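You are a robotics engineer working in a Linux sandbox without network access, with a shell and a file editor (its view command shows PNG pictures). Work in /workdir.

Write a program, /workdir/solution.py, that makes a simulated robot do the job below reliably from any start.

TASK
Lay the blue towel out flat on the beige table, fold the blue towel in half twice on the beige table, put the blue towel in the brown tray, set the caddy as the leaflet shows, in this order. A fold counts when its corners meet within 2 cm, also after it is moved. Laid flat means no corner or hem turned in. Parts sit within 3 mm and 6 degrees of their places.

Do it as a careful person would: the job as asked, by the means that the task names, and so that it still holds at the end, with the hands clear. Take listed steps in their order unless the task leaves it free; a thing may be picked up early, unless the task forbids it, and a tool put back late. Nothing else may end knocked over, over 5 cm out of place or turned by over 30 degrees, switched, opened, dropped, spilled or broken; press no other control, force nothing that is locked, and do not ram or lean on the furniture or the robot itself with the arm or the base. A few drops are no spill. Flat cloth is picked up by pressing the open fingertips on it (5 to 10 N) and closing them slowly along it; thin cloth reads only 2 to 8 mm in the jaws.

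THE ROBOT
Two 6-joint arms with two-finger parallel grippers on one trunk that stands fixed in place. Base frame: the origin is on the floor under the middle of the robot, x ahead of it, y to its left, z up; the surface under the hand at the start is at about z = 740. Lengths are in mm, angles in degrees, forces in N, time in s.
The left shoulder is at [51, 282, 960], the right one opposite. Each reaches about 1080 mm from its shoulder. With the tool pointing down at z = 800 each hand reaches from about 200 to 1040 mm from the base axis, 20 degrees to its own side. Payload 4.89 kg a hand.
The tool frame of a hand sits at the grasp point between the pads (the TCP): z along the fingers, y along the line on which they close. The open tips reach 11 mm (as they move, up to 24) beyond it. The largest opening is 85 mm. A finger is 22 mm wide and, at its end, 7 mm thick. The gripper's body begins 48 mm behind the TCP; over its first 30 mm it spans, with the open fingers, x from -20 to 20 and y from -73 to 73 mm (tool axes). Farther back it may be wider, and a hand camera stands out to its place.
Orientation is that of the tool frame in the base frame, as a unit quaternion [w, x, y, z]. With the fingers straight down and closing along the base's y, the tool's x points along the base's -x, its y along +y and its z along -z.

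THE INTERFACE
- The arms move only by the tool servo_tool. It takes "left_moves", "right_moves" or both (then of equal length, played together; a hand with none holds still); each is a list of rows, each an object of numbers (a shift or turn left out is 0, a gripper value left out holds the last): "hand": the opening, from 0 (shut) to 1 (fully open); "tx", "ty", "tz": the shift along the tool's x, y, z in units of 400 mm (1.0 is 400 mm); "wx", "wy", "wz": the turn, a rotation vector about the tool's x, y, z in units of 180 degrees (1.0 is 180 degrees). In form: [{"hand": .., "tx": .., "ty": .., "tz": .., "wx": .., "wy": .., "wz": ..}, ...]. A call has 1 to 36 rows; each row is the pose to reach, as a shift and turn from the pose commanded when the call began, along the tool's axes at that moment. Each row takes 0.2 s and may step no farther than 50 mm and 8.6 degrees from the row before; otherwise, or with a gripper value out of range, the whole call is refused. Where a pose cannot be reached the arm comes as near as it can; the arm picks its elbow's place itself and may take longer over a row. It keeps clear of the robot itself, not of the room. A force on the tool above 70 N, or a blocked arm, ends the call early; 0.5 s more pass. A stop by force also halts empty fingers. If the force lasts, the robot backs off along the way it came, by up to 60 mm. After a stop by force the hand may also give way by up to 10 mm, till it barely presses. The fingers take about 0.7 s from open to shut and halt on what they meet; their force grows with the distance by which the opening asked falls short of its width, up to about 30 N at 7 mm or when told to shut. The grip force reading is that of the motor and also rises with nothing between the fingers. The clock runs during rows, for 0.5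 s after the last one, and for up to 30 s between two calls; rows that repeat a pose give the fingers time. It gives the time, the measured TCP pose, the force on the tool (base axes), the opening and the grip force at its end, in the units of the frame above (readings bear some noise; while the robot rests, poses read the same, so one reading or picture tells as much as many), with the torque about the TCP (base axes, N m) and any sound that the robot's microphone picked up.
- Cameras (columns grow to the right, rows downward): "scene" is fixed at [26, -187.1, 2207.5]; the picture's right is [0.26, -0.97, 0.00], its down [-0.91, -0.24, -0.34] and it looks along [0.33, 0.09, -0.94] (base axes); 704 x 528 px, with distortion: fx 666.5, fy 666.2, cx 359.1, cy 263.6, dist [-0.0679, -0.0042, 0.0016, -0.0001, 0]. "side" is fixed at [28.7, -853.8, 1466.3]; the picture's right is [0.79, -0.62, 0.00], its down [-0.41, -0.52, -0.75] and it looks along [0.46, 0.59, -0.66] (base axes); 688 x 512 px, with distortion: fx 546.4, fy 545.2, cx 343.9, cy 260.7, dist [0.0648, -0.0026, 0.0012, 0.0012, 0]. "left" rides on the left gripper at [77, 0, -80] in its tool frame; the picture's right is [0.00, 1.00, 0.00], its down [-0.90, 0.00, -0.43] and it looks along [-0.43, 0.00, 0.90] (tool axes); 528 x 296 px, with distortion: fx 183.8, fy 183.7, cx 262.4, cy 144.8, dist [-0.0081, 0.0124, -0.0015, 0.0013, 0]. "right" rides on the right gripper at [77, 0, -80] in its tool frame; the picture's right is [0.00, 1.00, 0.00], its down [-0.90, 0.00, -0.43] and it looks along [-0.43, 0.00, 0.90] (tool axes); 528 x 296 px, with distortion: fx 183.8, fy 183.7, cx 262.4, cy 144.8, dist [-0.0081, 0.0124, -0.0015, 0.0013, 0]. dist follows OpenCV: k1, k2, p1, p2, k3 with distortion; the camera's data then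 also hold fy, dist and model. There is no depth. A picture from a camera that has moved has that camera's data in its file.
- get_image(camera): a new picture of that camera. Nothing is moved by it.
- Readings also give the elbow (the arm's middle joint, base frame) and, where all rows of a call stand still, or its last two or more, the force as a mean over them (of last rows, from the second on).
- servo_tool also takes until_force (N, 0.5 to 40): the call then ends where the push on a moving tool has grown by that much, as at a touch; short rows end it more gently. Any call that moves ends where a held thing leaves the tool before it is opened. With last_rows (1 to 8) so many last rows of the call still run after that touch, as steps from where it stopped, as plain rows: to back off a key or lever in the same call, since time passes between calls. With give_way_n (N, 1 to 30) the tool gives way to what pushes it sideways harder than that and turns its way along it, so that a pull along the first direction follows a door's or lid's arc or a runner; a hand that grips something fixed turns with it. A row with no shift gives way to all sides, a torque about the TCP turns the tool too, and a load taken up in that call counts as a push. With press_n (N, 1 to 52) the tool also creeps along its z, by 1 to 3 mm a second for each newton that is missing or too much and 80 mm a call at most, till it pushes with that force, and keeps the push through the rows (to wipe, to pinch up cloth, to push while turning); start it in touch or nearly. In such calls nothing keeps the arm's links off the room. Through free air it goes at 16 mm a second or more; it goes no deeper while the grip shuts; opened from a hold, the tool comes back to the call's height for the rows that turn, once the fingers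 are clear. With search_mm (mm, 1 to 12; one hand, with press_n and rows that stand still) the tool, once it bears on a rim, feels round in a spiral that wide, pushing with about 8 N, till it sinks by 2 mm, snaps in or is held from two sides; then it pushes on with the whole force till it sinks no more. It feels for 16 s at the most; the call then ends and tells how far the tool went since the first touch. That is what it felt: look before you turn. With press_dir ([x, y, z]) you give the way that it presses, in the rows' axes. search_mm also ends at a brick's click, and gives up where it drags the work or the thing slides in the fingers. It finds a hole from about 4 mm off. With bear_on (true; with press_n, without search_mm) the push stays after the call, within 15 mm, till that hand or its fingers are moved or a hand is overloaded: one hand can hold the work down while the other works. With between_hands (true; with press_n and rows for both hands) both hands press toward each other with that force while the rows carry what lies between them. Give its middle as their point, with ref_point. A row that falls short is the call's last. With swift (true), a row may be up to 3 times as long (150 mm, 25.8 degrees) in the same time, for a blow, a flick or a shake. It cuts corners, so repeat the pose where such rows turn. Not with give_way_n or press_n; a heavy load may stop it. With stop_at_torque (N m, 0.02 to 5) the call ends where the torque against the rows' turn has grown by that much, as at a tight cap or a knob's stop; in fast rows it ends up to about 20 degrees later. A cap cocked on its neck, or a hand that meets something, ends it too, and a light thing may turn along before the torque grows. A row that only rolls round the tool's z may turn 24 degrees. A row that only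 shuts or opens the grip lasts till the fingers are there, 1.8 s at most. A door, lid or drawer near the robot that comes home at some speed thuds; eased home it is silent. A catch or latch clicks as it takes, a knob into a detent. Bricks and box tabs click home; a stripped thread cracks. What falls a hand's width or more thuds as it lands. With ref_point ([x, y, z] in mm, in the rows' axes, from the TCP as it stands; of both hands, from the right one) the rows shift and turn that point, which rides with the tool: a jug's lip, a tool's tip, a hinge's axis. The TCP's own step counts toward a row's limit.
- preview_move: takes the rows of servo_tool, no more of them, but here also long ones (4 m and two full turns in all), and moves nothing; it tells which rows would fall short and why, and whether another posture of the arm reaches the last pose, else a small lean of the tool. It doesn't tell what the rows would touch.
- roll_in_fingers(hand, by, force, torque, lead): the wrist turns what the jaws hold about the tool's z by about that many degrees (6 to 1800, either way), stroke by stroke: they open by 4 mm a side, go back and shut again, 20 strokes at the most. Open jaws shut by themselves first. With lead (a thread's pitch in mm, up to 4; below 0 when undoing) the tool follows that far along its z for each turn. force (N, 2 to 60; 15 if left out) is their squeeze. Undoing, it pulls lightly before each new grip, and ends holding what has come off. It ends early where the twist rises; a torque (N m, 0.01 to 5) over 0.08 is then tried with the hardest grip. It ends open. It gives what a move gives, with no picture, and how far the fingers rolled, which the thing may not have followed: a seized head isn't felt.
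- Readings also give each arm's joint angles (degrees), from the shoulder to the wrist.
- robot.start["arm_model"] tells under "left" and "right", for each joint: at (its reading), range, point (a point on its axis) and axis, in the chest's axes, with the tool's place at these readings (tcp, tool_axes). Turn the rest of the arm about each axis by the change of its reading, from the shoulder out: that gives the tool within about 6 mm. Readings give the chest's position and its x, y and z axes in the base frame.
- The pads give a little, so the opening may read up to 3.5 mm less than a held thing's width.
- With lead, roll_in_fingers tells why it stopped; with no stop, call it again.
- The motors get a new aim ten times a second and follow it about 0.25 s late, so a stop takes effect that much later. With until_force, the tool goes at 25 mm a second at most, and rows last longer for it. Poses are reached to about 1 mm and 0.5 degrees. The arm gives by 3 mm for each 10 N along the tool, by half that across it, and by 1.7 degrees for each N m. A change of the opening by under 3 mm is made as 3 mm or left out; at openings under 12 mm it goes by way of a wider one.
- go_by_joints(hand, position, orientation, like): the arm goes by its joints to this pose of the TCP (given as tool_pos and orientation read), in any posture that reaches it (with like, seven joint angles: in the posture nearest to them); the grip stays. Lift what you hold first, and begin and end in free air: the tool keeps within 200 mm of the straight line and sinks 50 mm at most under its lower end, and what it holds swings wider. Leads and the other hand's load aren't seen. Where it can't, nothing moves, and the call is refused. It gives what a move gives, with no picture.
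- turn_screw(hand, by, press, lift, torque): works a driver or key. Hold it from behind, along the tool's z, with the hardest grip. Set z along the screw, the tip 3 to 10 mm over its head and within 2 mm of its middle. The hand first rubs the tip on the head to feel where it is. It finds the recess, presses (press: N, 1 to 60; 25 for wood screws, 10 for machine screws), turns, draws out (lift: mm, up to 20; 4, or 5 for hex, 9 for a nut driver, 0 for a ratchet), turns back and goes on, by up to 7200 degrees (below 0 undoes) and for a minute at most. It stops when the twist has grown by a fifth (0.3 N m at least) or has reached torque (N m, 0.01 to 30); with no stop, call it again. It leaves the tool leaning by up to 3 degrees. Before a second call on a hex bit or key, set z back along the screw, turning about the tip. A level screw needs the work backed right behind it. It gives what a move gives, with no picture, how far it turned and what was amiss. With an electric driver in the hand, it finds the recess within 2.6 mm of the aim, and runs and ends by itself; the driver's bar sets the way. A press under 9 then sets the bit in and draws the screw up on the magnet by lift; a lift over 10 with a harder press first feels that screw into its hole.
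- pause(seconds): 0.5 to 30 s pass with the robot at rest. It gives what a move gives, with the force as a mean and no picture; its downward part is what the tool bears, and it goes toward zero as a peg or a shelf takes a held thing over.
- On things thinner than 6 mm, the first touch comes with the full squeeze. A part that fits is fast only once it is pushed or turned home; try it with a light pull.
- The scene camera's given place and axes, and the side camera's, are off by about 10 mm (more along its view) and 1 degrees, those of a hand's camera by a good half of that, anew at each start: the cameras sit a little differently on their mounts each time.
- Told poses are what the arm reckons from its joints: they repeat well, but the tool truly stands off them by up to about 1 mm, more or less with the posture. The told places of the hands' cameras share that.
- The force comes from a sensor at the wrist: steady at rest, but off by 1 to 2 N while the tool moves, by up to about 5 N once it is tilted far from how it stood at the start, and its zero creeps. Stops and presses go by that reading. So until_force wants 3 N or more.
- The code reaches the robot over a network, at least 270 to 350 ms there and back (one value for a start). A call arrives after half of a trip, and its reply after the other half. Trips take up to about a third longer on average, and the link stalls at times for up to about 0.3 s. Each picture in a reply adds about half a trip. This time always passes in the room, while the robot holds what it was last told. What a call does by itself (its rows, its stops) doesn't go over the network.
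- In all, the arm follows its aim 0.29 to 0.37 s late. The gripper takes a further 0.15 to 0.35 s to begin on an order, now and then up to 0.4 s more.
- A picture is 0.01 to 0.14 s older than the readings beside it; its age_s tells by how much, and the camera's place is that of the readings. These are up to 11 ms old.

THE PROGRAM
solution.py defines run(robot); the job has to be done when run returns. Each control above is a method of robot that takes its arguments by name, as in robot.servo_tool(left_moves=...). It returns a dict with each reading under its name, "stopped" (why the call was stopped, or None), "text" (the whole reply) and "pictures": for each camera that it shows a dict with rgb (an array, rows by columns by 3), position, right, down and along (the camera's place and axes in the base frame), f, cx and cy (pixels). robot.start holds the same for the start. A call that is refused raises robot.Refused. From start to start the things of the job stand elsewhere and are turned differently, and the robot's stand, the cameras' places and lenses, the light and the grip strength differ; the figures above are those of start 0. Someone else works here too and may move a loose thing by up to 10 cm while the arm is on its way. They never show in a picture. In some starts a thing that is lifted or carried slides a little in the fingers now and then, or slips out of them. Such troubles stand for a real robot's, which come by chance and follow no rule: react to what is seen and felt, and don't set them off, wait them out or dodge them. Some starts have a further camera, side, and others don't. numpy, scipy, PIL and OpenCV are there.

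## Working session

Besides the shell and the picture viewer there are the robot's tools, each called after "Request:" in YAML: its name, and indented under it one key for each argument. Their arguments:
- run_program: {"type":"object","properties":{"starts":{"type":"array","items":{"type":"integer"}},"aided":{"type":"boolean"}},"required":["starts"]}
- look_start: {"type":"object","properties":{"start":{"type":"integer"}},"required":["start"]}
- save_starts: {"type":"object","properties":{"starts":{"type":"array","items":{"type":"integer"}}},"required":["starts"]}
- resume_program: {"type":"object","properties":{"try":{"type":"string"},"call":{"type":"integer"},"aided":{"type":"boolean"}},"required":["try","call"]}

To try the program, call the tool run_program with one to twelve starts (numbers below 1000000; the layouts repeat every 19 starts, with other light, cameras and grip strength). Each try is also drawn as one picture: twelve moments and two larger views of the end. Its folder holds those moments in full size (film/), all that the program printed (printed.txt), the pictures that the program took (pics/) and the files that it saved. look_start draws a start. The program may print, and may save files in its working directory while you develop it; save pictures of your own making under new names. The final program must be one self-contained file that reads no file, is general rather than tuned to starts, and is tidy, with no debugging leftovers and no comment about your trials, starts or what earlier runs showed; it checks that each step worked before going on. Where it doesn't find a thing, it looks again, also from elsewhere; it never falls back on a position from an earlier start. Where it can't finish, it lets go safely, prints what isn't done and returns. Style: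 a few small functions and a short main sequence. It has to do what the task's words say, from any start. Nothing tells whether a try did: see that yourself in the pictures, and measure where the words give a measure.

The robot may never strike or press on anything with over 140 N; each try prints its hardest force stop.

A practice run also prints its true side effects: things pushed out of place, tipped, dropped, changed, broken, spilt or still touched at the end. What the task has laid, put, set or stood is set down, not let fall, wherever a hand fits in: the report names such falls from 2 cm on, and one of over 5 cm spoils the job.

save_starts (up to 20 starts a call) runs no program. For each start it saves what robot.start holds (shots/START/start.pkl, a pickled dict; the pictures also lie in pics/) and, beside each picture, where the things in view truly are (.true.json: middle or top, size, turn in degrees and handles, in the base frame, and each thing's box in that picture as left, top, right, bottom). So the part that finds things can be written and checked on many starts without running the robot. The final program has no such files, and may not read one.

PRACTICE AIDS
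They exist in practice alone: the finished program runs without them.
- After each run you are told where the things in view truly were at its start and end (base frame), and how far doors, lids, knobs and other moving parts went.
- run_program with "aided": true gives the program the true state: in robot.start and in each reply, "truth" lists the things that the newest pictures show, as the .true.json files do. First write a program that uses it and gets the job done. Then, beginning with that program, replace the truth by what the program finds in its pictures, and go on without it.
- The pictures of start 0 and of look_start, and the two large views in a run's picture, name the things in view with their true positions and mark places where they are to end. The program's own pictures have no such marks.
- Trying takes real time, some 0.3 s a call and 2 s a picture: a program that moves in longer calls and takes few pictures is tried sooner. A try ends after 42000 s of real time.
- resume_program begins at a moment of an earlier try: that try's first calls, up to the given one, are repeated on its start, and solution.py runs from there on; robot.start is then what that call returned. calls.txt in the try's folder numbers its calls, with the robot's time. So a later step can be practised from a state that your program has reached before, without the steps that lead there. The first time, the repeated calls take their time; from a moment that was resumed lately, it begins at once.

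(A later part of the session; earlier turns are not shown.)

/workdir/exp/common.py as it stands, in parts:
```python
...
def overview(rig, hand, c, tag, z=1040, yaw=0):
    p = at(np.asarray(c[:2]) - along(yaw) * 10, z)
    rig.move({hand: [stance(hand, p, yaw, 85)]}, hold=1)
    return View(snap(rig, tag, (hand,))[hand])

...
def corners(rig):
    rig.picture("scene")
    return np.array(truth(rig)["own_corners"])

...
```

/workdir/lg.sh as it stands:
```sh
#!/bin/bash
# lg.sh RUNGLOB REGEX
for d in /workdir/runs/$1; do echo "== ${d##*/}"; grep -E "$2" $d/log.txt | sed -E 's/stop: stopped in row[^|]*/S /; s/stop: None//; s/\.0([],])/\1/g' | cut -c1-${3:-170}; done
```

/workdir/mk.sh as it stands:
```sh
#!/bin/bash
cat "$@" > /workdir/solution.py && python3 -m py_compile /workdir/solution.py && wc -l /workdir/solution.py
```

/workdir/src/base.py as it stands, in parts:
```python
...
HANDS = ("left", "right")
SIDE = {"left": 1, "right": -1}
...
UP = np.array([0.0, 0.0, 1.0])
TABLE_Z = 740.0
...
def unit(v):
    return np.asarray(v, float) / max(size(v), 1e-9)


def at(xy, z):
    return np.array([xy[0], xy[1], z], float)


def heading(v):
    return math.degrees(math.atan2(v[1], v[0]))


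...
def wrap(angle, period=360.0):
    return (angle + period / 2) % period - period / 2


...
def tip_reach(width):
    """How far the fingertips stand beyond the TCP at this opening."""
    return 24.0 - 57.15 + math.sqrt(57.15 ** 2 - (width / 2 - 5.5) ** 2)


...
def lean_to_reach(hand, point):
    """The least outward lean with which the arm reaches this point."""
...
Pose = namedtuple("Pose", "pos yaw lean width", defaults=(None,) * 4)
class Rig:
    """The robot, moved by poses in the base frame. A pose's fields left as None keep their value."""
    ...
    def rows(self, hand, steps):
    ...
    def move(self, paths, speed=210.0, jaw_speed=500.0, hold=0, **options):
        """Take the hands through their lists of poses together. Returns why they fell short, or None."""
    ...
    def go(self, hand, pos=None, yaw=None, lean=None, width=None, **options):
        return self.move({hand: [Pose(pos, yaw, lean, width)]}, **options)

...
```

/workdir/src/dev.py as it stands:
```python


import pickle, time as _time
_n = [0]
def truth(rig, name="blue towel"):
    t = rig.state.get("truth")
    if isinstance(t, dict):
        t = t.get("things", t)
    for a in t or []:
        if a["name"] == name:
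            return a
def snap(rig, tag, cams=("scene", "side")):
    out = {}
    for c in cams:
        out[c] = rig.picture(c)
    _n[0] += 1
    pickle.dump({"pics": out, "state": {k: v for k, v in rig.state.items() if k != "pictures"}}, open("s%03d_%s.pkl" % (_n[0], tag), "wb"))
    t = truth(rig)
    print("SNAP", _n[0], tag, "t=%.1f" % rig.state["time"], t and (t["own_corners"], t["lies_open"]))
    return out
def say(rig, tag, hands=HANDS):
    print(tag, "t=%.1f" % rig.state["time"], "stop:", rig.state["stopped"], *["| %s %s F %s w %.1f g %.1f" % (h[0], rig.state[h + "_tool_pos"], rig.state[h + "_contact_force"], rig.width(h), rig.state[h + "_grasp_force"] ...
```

```bash
cd /workdir; ./lg.sh '007*' '^(WHY|taut|shut)|SNAP.*(top|tipD)' 330; python3 show.py '007*' left,right,scene swapped,top,long 4 400
```

```text
== 007_start12
shut t=12.5  | r [753.9, -185.5, 775.2] F [-0.6, 0, 6.8] w 10.6 g 34.8
SNAP 6 tipD t=31.9 ([[675, -112, 980], [681, 17, 914], [603, 18, 873], [635, -113, 935]], 0.14)
SNAP 12 tipD t=65.2 ([[670, -161, 870], [603, -65, 980], [681, -88, 1356], [633, -76, 1115]], 0.1)
taut t=84.0 S | l [727.8, 121.5, 1079.6] F [0.1, -1.6, 0] w 3.3 g 4.6 | r [728.3, -441.6, 1079.8] F [0, 2.4, -0.4] w 2.6 g 29.4
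WHY t=87.4 the left arm fell short || chest axes: [[1, 0.0001, 0], [-0.0001, 1, -0.0001], [0, 0.0001, 1]] {'left': (array([638., 124., 815.]), -90, array([0., 0.]), [11, 68.5, 0, 1.2, 69.8, 90, -78.9]), 'right': (array([ 638., -424.,  815.]), 90, array([0., 0.]), [-9.3, 54.7, 0, 30, 84.6, 89.9, -99.2])}
SNAP 16 top t=96.6 ([[960, -193, 757], [827, -42, 750], [886, 124, 971], [912, 107, 761]], 0.28)
shut t=113.3  | r [843.4, -41.4, 774.8] F [1.1, -0.1, 7.4] w 6.9 g 8.9
taut t=124.0 S | l [728.2, 11.2, 1079.8] F [0.3, -2.8, -0.1] w 3.6 g 6.1 | r [728.7, -360.7, 1080] F [-0.4, 3.5, 0] w 2.6 g 36.7
WHY t=126.6 the left arm fell short || chest axes: [[1, 0.0001, 0], [-0.0001, 1, 0], [0, 0, 1]] {'left': (array([618.,   5., 775.]), -90, array([0., 0.]), [19.7, 63.8, 0, 3.2, 67.3, 89.8, -70.3]), 'right': (array([ 618., -355.,  775.]), 90, array([0., 0.]), [-5.6, 36.3, 0, 53.9, 90.2, 89.9, -95.7])}
WHY t=131.2 the left arm fell short || chest axes: [[1, 0, 0], [0, 1, 0.0001], [0, -0.0001, 1]] {'left': (array([ 794.,    9., 1159.]), -90, array([ 0., -0.]), [19.8, 63, 0, 3.5, 66.9, 90.1, -70.2]), 'right': (array([ 798., -358., 1160.]), 90, array([0., 0.]), [-5.6, 35.6, 0, 50.1, 85.9, 89.9, -95.6])}
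SNAP 21 top t=138.5 ([[807, -316, 743], [864, -455, 761], [769, -154, 743], [830, -404, 743]], 0.26)
== 007_start2
shut t=15.0  | r [471.2, -169.3, 771.8] F [-0.7, 0.1, 7.5] w 13.1 g 32.7
SNAP 6 tipD t=35.8 ([[615, -153, 995], [588, -91, 909], [494, -62, 871], [606, -187, 1002]], 0.13)
SNAP 12 tipD t=71.5 ([[572, -206, 870], [475, -127, 987], [573, -124, 1338], [568, -159, 1095]], 0.1)
taut t=99.5 S | l [428.1, 73, 1079.3] F [-0.2, -3.3, -0.1] w 3.9 g 5.5 | r [428.5, -492.6, 1080] F [0, 3.1, -0.7] w 3.7 g 8.8
SNAP 16 top t=116.1 ([[265, -437, 742], [497, -283, 743], [337, 90, 794], [499, -103, 749]], 0.61)
shut t=133.4  | r [481.1, -279.3, 767.1] F [-1, 0.2, 6.6] w 6.4 g 5.5
taut t=142.3 S | l [428.8, -11.6, 1080.2] F [-0.1, -1.2, -0.4] w 3.9 g 6.1 | r [428.6, -438.7, 1079.8] F [0.2, 1.3, -0.3] w 6.0 g 5.1
WHY t=149.0 the right arm fell short || chest axes: [[1, 0, 0.0001], [0, 1, 0], [-0.0001, 0, 1]] {'left': (array([318., -17., 775.]), -90, array([0., 0.]), [44.2, 23.4, 0, 122.3, 146.6, 90.3, -45.8]), 'right': (array([ 318., -433.,  775.]), 90, array([0., 0.]), [-32, -1.6, 0, 159.6, 158.1, 90.1, -121.9])}
SNAP 21 top t=161.6 ([[573, -459, 743], [302, -446, 758], [300, -17, 773], [559, -2, 748]], 0.98)
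== 007_start4
shut t=16.9  | l [582.1, 263.7, 773] F [-0.9, 0.5, 7.4] w 14.1 g 20.6
SNAP 6 tipD t=37.1 ([[632, 171, 927], [562, 147, 871], [726, 149, 958], [632, 207, 1020]], 0.15)
SNAP 12 tipD t=61.2 ([[584, 201, 1105], [620, 153, 1347], [622, 98, 991], [549, 208, 869]], 0.14)
taut t=89.2 S | l [478.3, 565.9, 1080.4] F [0.3, -1.5, -0.2] w 4.4 g 6.7 | r [477.7, 13.3, 1080.3] F [-0.5, 2, 0] w 2.9 g 25.3
SNAP 16 top t=104.6 ([[544, 221, 750], [363, 83, 756], [556, 413, 747], [389, 584, 796]], 0.56)
shut t=117.5  | r [527.7, 221.6, 767.3] F [-1, 0.6, 6.8] w 2.9 g 24.4
taut t=125.8 S | l [478.3, 484.9, 1079.8] F [0.4, -1.6, 0] w 4.0 g 5.7 | r [478.2, 64.7, 1081.1] F [0.1, 1.6, 0.1] w 2.9 g 24.3
SNAP 21 top t=144.6 ([[362, 64, 776], [612, 80, 743], [496, 255, 762], [365, 486, 745]], 0.46)
== 007_start8
shut t=13.5  | r [515.5, -272.1, 783.8] F [1.2, 0.8, 7.3] w 11.2 g 21.7
SNAP 6 tipD t=33.7 ([[555, -269, 1000], [550, -241, 871], [481, -202, 1028], [504, -246, 1023]], 0.17)
WHY t=47.6 the right arm fell short || chest axes: [[1, 0, 0], [0, 1, -0.0001], [0, 0.0001, 1]] {'right': (array([ 380., -334., 1180.]), 25, array([36., 17.]), [-38.3, -51.9, 0, 125.8, 95.4, 54.7, -55.9])}
WHY t=49.8 the right arm fell short || chest axes: [[1, 0, 0], [0, 1, 0], [0, 0, 1]] {'right': (array([ 380., -274.,  980.]), 25, array([50., 23.]), [-37.9, -51.9, 0, 126.1, 95.7, 54.9, -55.6])}
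WHY t=56.7 the right arm fell short || chest axes: [[1, 0, 0], [0, 1, 0], [0, 0, 1]] {'right': (array([ 387., -287.,  767.]), 25, array([37., 17.]), [-37.9, -52, 0, 126.6, 96, 54.9, -55.6])}
SNAP 12 tipD t=56.7 ([[392, -285, 743], [477, -333, 743], [642, -232, 772], [392, -224, 744]], 0.33)
taut t=70.8  | l [376.7, -25.3, 1079.2] F [0.3, -0.8, -0.8] w 0.0 g 18.9 | r [378.6, -595.6, 1079.9] F [-0.1, 0.8, -0.5] w 0.0 g 18.5
WHY t=78.8 the right arm fell short || chest axes: [[1, 0, 0], [0, 1, 0], [0, 0, 1]] {'right': (array([ 278., -552.,  790.]), 90, array([0., 0.]), [-63.1, -10.3, 0, 159.2, 148.9, 90.1, -153.1])}
SNAP 16 top t=86.7 ([[392, -285, 743], [477, -333, 743], [642, -232, 772], [392, -224, 744]], 0.33)
shut t=102.9  | r [409.4, -289.3, 767.8] F [1, 0.7, 6.9] w 7.5 g 6.6
taut t=112.7  | l [378.5, -75.2, 1080.6] F [0.4, -0.5, -0.3] w 0.0 g 18.1 | r [378, -575, 1079.5] F [0.2, 0.2, -1.1] w 7.3 g 5.6
WHY t=119.8 stopped in row 22 (right hand): the force on the tool passed its limit at 88 N (the readings are from after the stop); the commanded pose is now the measured one || stopped in row 22 (right hand): the force on the tool passed its limit at 88 N (the readings are from after the stop); the commanded pose is now the meas
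SNAP 21 top t=133.7 ([[273, -591, 791], [357, -539, 773], [501, -466, 743], [269, -569, 780]], 0.27)
```

View /workdir/v/a.png

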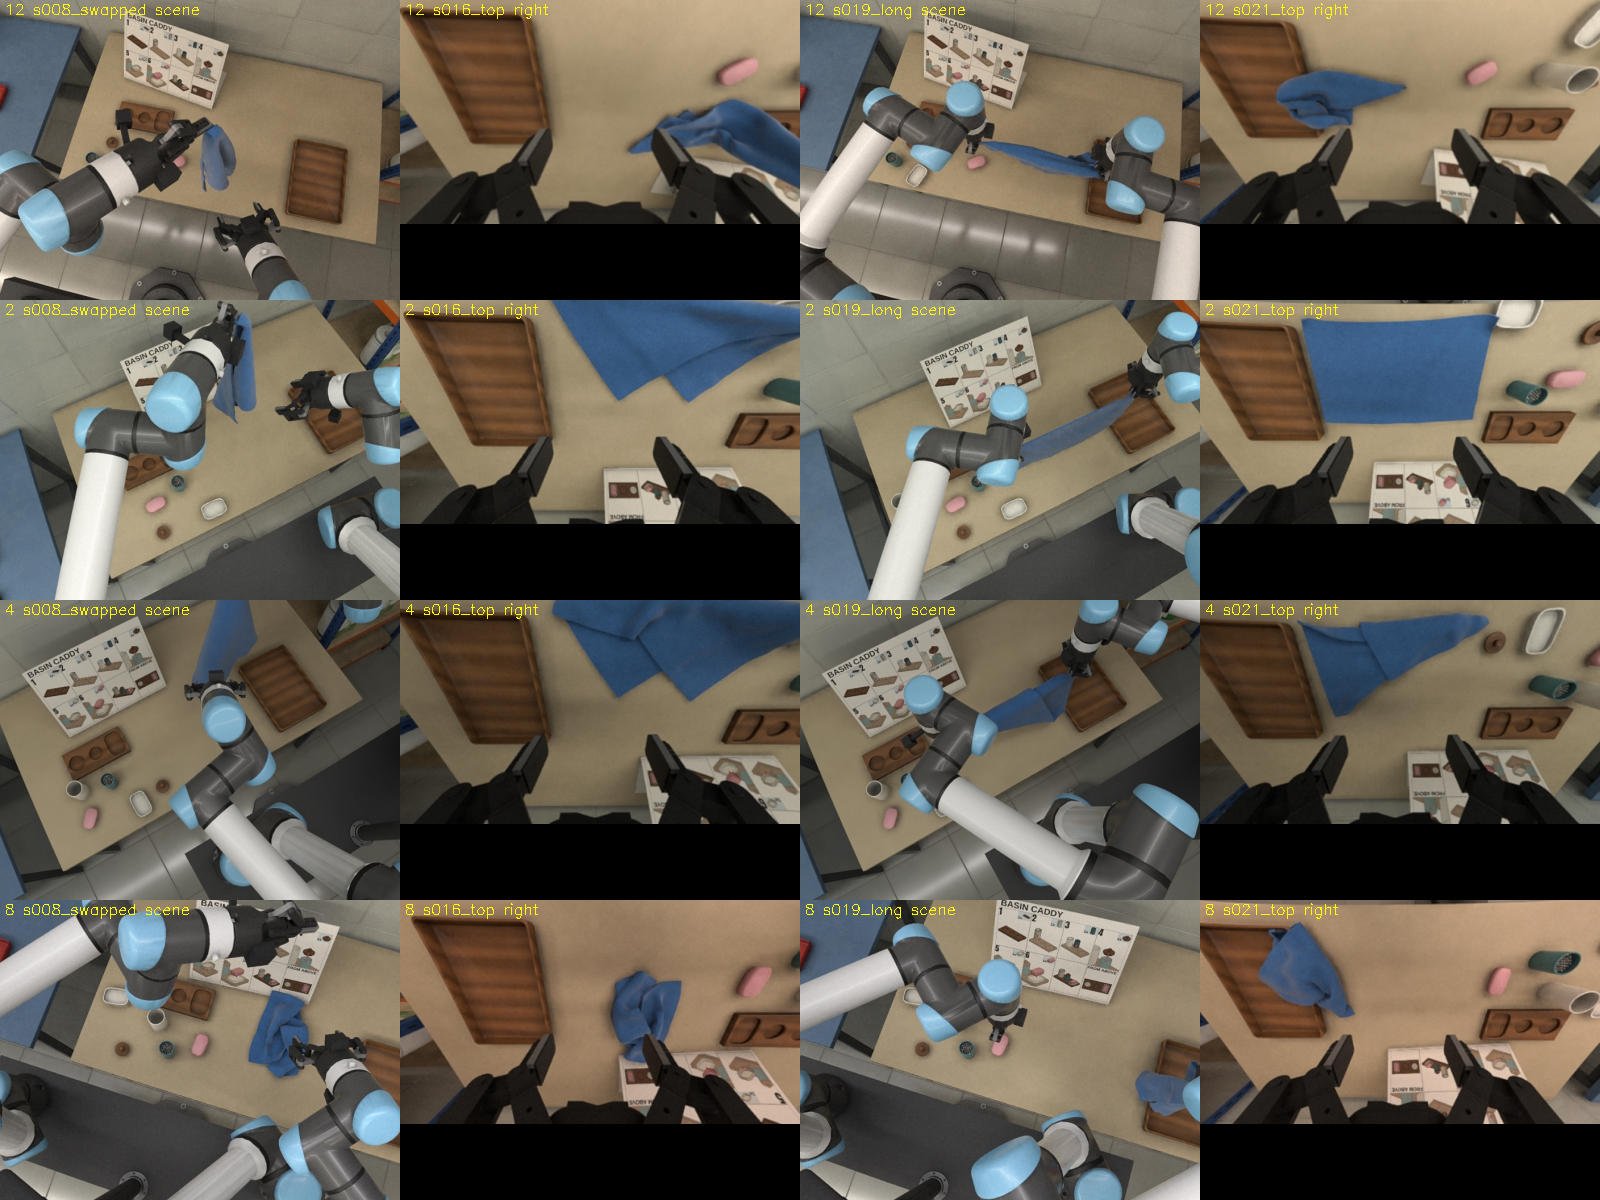

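```bash
cd /workdir
./lg.sh '007*' '^(took)' 200; python3 show.py '007*8,007*12' left,right tipA,tipB,tipD,tipE 5 380
```

```text
== 007_start12
took t=45.6  | l [597.6, 25.2, 895.6] F [-2.5, 1.9, 1.4] w 3.6 g 5.5 | r [658, -70.2, 1135.5] F [-0.6, 0.6, -0.5] w 6.9 g 22.4
took t=74.5  | l [657.2, -69.6, 1378.2] F [-2.4, 2.5, 0.5] w 3.6 g 5.2 | r [659.8, -162.6, 892.3] F [-0.8, 0.4, 0.2] w 2.6 g 30.4
== 007_start2
took t=49.5  | l [492.4, -57.2, 893.9] F [-1.2, -0.1, -1.8] w 3.9 g 6.3 | r [547.9, -120.2, 1141.1] F [0.2, -0.8, -1.4] w 8.7 g 30.8
took t=89.2  | l [548.1, -119.9, 1345.5] F [-1.6, 0.2, -2.8] w 3.9 g 5.8 | r [565.1, -209.5, 892.1] F [-0.1, -0.9, -0.9] w 3.7 g 9.3
== 007_start4
took t=41.0  | l [599.1, 149.3, 1122.3] F [4.3, -2.3, -2.3] w 7.7 g 21.4 | r [557.1, 140.9, 894.2] F [-0.4, -3.2, 1.3] w 2.9 g 24.4
took t=79.1  | l [542.3, 213.4, 891.5] F [2.8, -2.1, -2] w 4.4 g 6.8 | r [598.1, 149.3, 1353.1] F [0, -3.4, 0] w 2.9 g 24.3
== 007_start8
took t=38.6  | l [542.5, -226.9, 894.2] F [-0.6, 2.1, 0.6] w 0.0 g 18.5 | r [496.8, -219.5, 1148.6] F [2.1, -0.1, -1] w 7.3 g 21.6
took t=60.8  | l [498.1, -219.4, 1546.8] F [-0.1, 2.5, 0.7] w 0.0 g 18.6 | r [391.3, -332.2, 1177.8] F [0.9, 0.1, -0.6] w 0.0 g 19.3
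```

View /workdir/v/a.png

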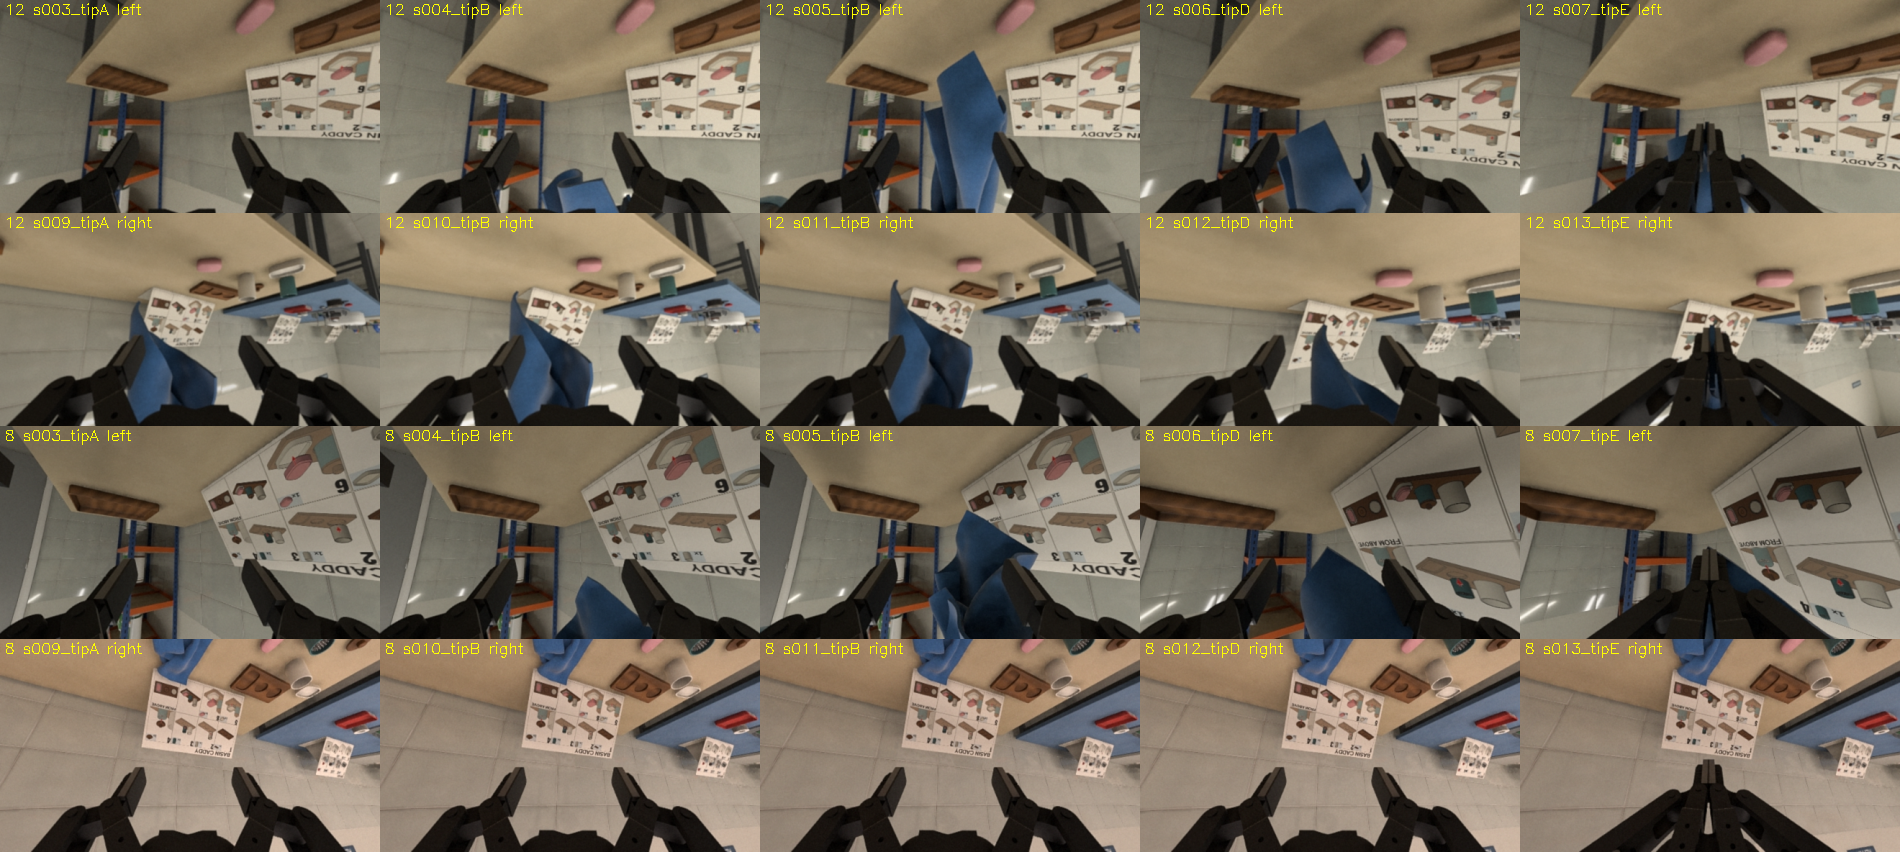

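```bash
cd /workdir
cat >> exp/common.py <<'EOF'

def hem_pinch(rig, hems, depth=35, width=50, tilt=0, press=7):
    """hems: hand -> (point on hem, inward unit)"""
    poses = {}
    for h, (p, d) in hems.items():
        yaw = wrap(heading(d) + 90, 180) 
        if abs(yaw) > 60: yaw = -SIDE[h] * abs(yaw) if yaw * SIDE[h] < 0 else yaw - SIDE[h] * 180
        c = p[:2] + d * (depth - width / 2)
        poses[h] = Pose(at(c, 850), yaw, d * tilt, width)
    both_(rig, poses, {h: Pose(at(q.pos, TABLE_Z + tip_reach(width) + 25)) for h, q in poses.items()})
    for h, q in poses.items():
        rig.go(h, at(q.pos, TABLE_Z + tip_reach(width) - 10), speed=50, until_force=4)
        say(rig, "touch", [h])
        snap(rig, "touch", (h,))
        d = at(hems[h][1], 0); p0 = rig.aim[h].pos
        rig.move({h: [Pose(p0 + d * (width - 12) / 2, width=12), Pose(width=0)]}, speed=20, press_n=press)
        say(rig, "shut", [h])
        snap(rig, "shut", (h,))

def both_(rig, *poses, **kw):
    return rig.move({h: [p[h] for p in poses] for h in poses[0]}, **kw)

def carry_over(rig, ends, peak, low, lean=0):
    starts = {h: rig.aim[h].pos for h in ends}
    path = []
    for s, z in ((0.08, 0.4), (0.25, 0.85), (0.5, 1), (0.75, 0.75), (0.92, 0.3), (1, 0)):
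        path.append({h: Pose(at(starts[h][:2] + (ends[h] - starts[h][:2]) * s, starts[h][2] + low * s + peak * z), lean=-unit(ends[h] - starts[h][:2]) * lean * s) for h in ends})
    both_(rig, *path, speed=120)
EOF
cat > exp/e6.py <<'EOF'


def run(robot):
    t0 = _time.time()
    rig = Rig(robot)
    c = corners(rig)
    rig.go("left", at(c[3], 950))
    hem_pinch(rig, {"right": (c[0] + (0, 25, 0), np.array([-1., 0])), "left": (c[3] + (0, -25, 0), np.array([-1., 0]))})
    both_(rig, {h: Pose(rig.aim[h].pos + UP * 8) for h in HANDS}, {h: Pose(rig.aim[h].pos + (75, 10, 8)) for h in HANDS}, speed=100)
    snap(rig, "dragged", ("left", "right"))
    c = corners(rig)
    ends = {"right": c[1, :2] + (35, 25), "left": c[2, :2] + (35, -25)}
    print("ends", ends)
    carry_over(rig, ends, 65, 10)
    say(rig, "over")
    snap(rig, "over", ("left", "right"))
    both_(rig, {h: Pose(width=30) for h in HANDS})
    snap(rig, "open", ("left", "right"))
    both_(rig, {h: Pose(rig.aim[h].pos + (-20, 0, 50)) for h in HANDS}, {h: Pose(rig.aim[h].pos + (-20, 0, 150)) for h in HANDS}, speed=100)
    rig.go("left", at(c[3] + (-100, 250, 0), 1050), 0)
    overview(rig, "right", truth(rig)["centre"], "top")
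    c = corners(rig)
    a, b = (c[2] + c[3]) / 2 + (62, 0, 0), (c[0] + c[1]) / 2 + (62, 0, 0)
    d = unit((b - a)[:2])
    hem_pinch(rig, {"right": (a, d)}, tilt=5)
    carry_over(rig, {"right": b[:2] - d * 35}, 120, 18)
    snap(rig, "over", ("right",))
    rig.go("right", width=35)
    p = rig.aim["right"].pos
    rig.move({"right": [Pose(p + at(d * 20, 50)), Pose(p + at(d * 20, 150))]}, speed=100)
    overview(rig, "right", truth(rig)["centre"], "top")
    print(_time.time() - t0)
EOF
./mk.sh src/base.py src/view.py src/dev.py exp/common.py exp/e6.py
```

```text
370 /workdir/solution.py
```

Request:
resume_program:
  try: "runs/007_start2"
  call: 70
  aided: true

```text
start 2: the program ran to its end; ended at 229 s after 37 calls; force stops 0; side effects: none; picture: runs/008_start2/film.png
truly, at the start (base frame, mm): blue towel middle [470.0, -170.0, 760.0], its own corners [[411.0, -188.0, 743.0], [537.0, -235.0, 744.0], [552.0, -14.0, 744.0], [353.0, -191.0, 755.0]], 30% lying open; beige table top [628.0, -200.0, 740.0], turned -90.0 degrees; brown tray top [468.0, -580.0, 745.0], turned -90.0 degrees; tooth mug middle [517.0, 373.0, 784.0], turned -138.0 degrees; bud jar middle [463.0, 97.0, 775.0], turned 116.0 degrees; jar lid middle [332.0, 220.0, 754.0], turned 31.0 degrees; guest soap dish middle [326.0, 21.0, 751.0], turned -2.0 degrees; pink guest soap middle [435.0, 204.0, 752.0], turned -176.0 degrees; basin caddy middle [588.0, 165.0, 749.0], turned -90.0 degrees; towel tray middle [468.0, -580.0, 757.0], turned -90.0 degrees; leaflet middle [832.0, -107.0, 873.0], turned -89.0 degrees
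truly, at the end (base frame, mm): blue towel middle [436.0, -333.0, 753.0], its own corners [[372.0, -431.0, 750.0], [368.0, -446.0, 756.0], [366.0, -430.0, 761.0], [374.0, -432.0, 756.0]], 28% lying open; beige table top [628.0, -200.0, 740.0], turned -90.0 degrees; brown tray top [468.0, -580.0, 745.0], turned -90.0 degrees; tooth mug middle [517.0, 373.0, 784.0], turned -138.0 degrees; bud jar middle [463.0, 97.0, 775.0], turned 116.0 degrees; jar lid middle [332.0, 220.0, 754.0], turned 31.0 degrees; guest soap dish middle [289.0, 25.0, 751.0], turned -3.0 degrees; pink guest soap middle [435.0, 204.0, 752.0], turned -176.0 degrees; basin caddy middle [588.0, 165.0, 749.0], turned -90.0 degrees; towel tray middle [468.0, -580.0, 757.0], turned -90.0 degrees
```

```bash
cd /workdir; ./lg.sh '008*' '^(WHY|touch|shut|over|ends|SNAP|[0-9])' 200; python3 show.py '008*' left,right - 5 380
```

```text
== 008_start2
touch t=171.4 S | r [563.3, -434.1, 764.2] F [0, 0.3, 3] w 49.9 g 0.8
SNAP 1 touch t=171.4 ([[574, -458, 745], [302, -446, 758], [300, -17, 773], [559, -2, 748]], 0.98)
shut t=175.1  | r [544.8, -433.4, 767.3] F [0.8, 1.2, 7.5] w 4.8 g 32.4
SNAP 2 shut t=175.1 ([[544, -448, 755], [310, -451, 757], [300, -17, 772], [563, -5, 748]], 0.96)
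touch t=177.8 S | l [549, -26.6, 764.5] F [-0.4, 0, 2.8] w 49.9 g 0.3
SNAP 3 touch t=177.8 ([[544, -448, 756], [310, -451, 757], [300, -17, 772], [563, -5, 749]], 0.96)
shut t=182.5  | l [531.8, -27.3, 767.1] F [2, -0.9, 7.9] w 4.8 g 33.3
SNAP 4 shut t=182.5 ([[544, -448, 756], [310, -451, 757], [305, -17, 771], [533, -7, 750]], 0.94)
SNAP 5 dragged t=185.1 ([[619, -438, 762], [370, -443, 757], [365, 10, 743], [606, 3, 755]], 0.97)
ends {'right': array([ 405., -418.]), 'left': array([400., -15.])}
over t=190.6  | l [400.2, -15.5, 782.4] F [0.4, -0.5, 0.4] w 4.4 g 32.9 | r [405.4, -418.3, 782.9] F [0.5, -0.2, 1.2] w 4.8 g 32.7
SNAP 6 over t=190.6 ([[405, -433, 772], [370, -442, 758], [361, 9, 743], [401, 5, 765]], 0.52)
SNAP 7 open t=193.7 ([[393, -428, 778], [370, -441, 757], [361, 9, 743], [388, -2, 774]], 0.54)
SNAP 8 top t=205.0 ([[373, -426, 750], [369, -442, 756], [361, 9, 743], [372, 0, 759]], 0.54)
touch t=211.3 S | r [429, -6, 764.6] F [-0.1, -0.3, 3] w 49.9 g 1.2
SNAP 9 touch t=211.3 ([[373, -426, 750], [369, -442, 756], [361, 9, 743], [373, 0, 759]], 0.54)
shut t=214.4  | r [429.4, -23.5, 769] F [0.4, 2, 7] w 11.5 g 32.6
SNAP 10 shut t=214.4 ([[372, -423, 750], [369, -438, 757], [375, 11, 743], [380, -6, 771]], 0.53)
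SNAP 11 over t=220.6 ([[372, -431, 750], [369, -446, 756], [375, -367, 772], [382, -392, 792]], 0.28)
SNAP 12 top t=227.9 ([[372, -431, 750], [368, -446, 756], [366, -430, 761], [374, -432, 756]], 0.28)
225.8765046596527
```

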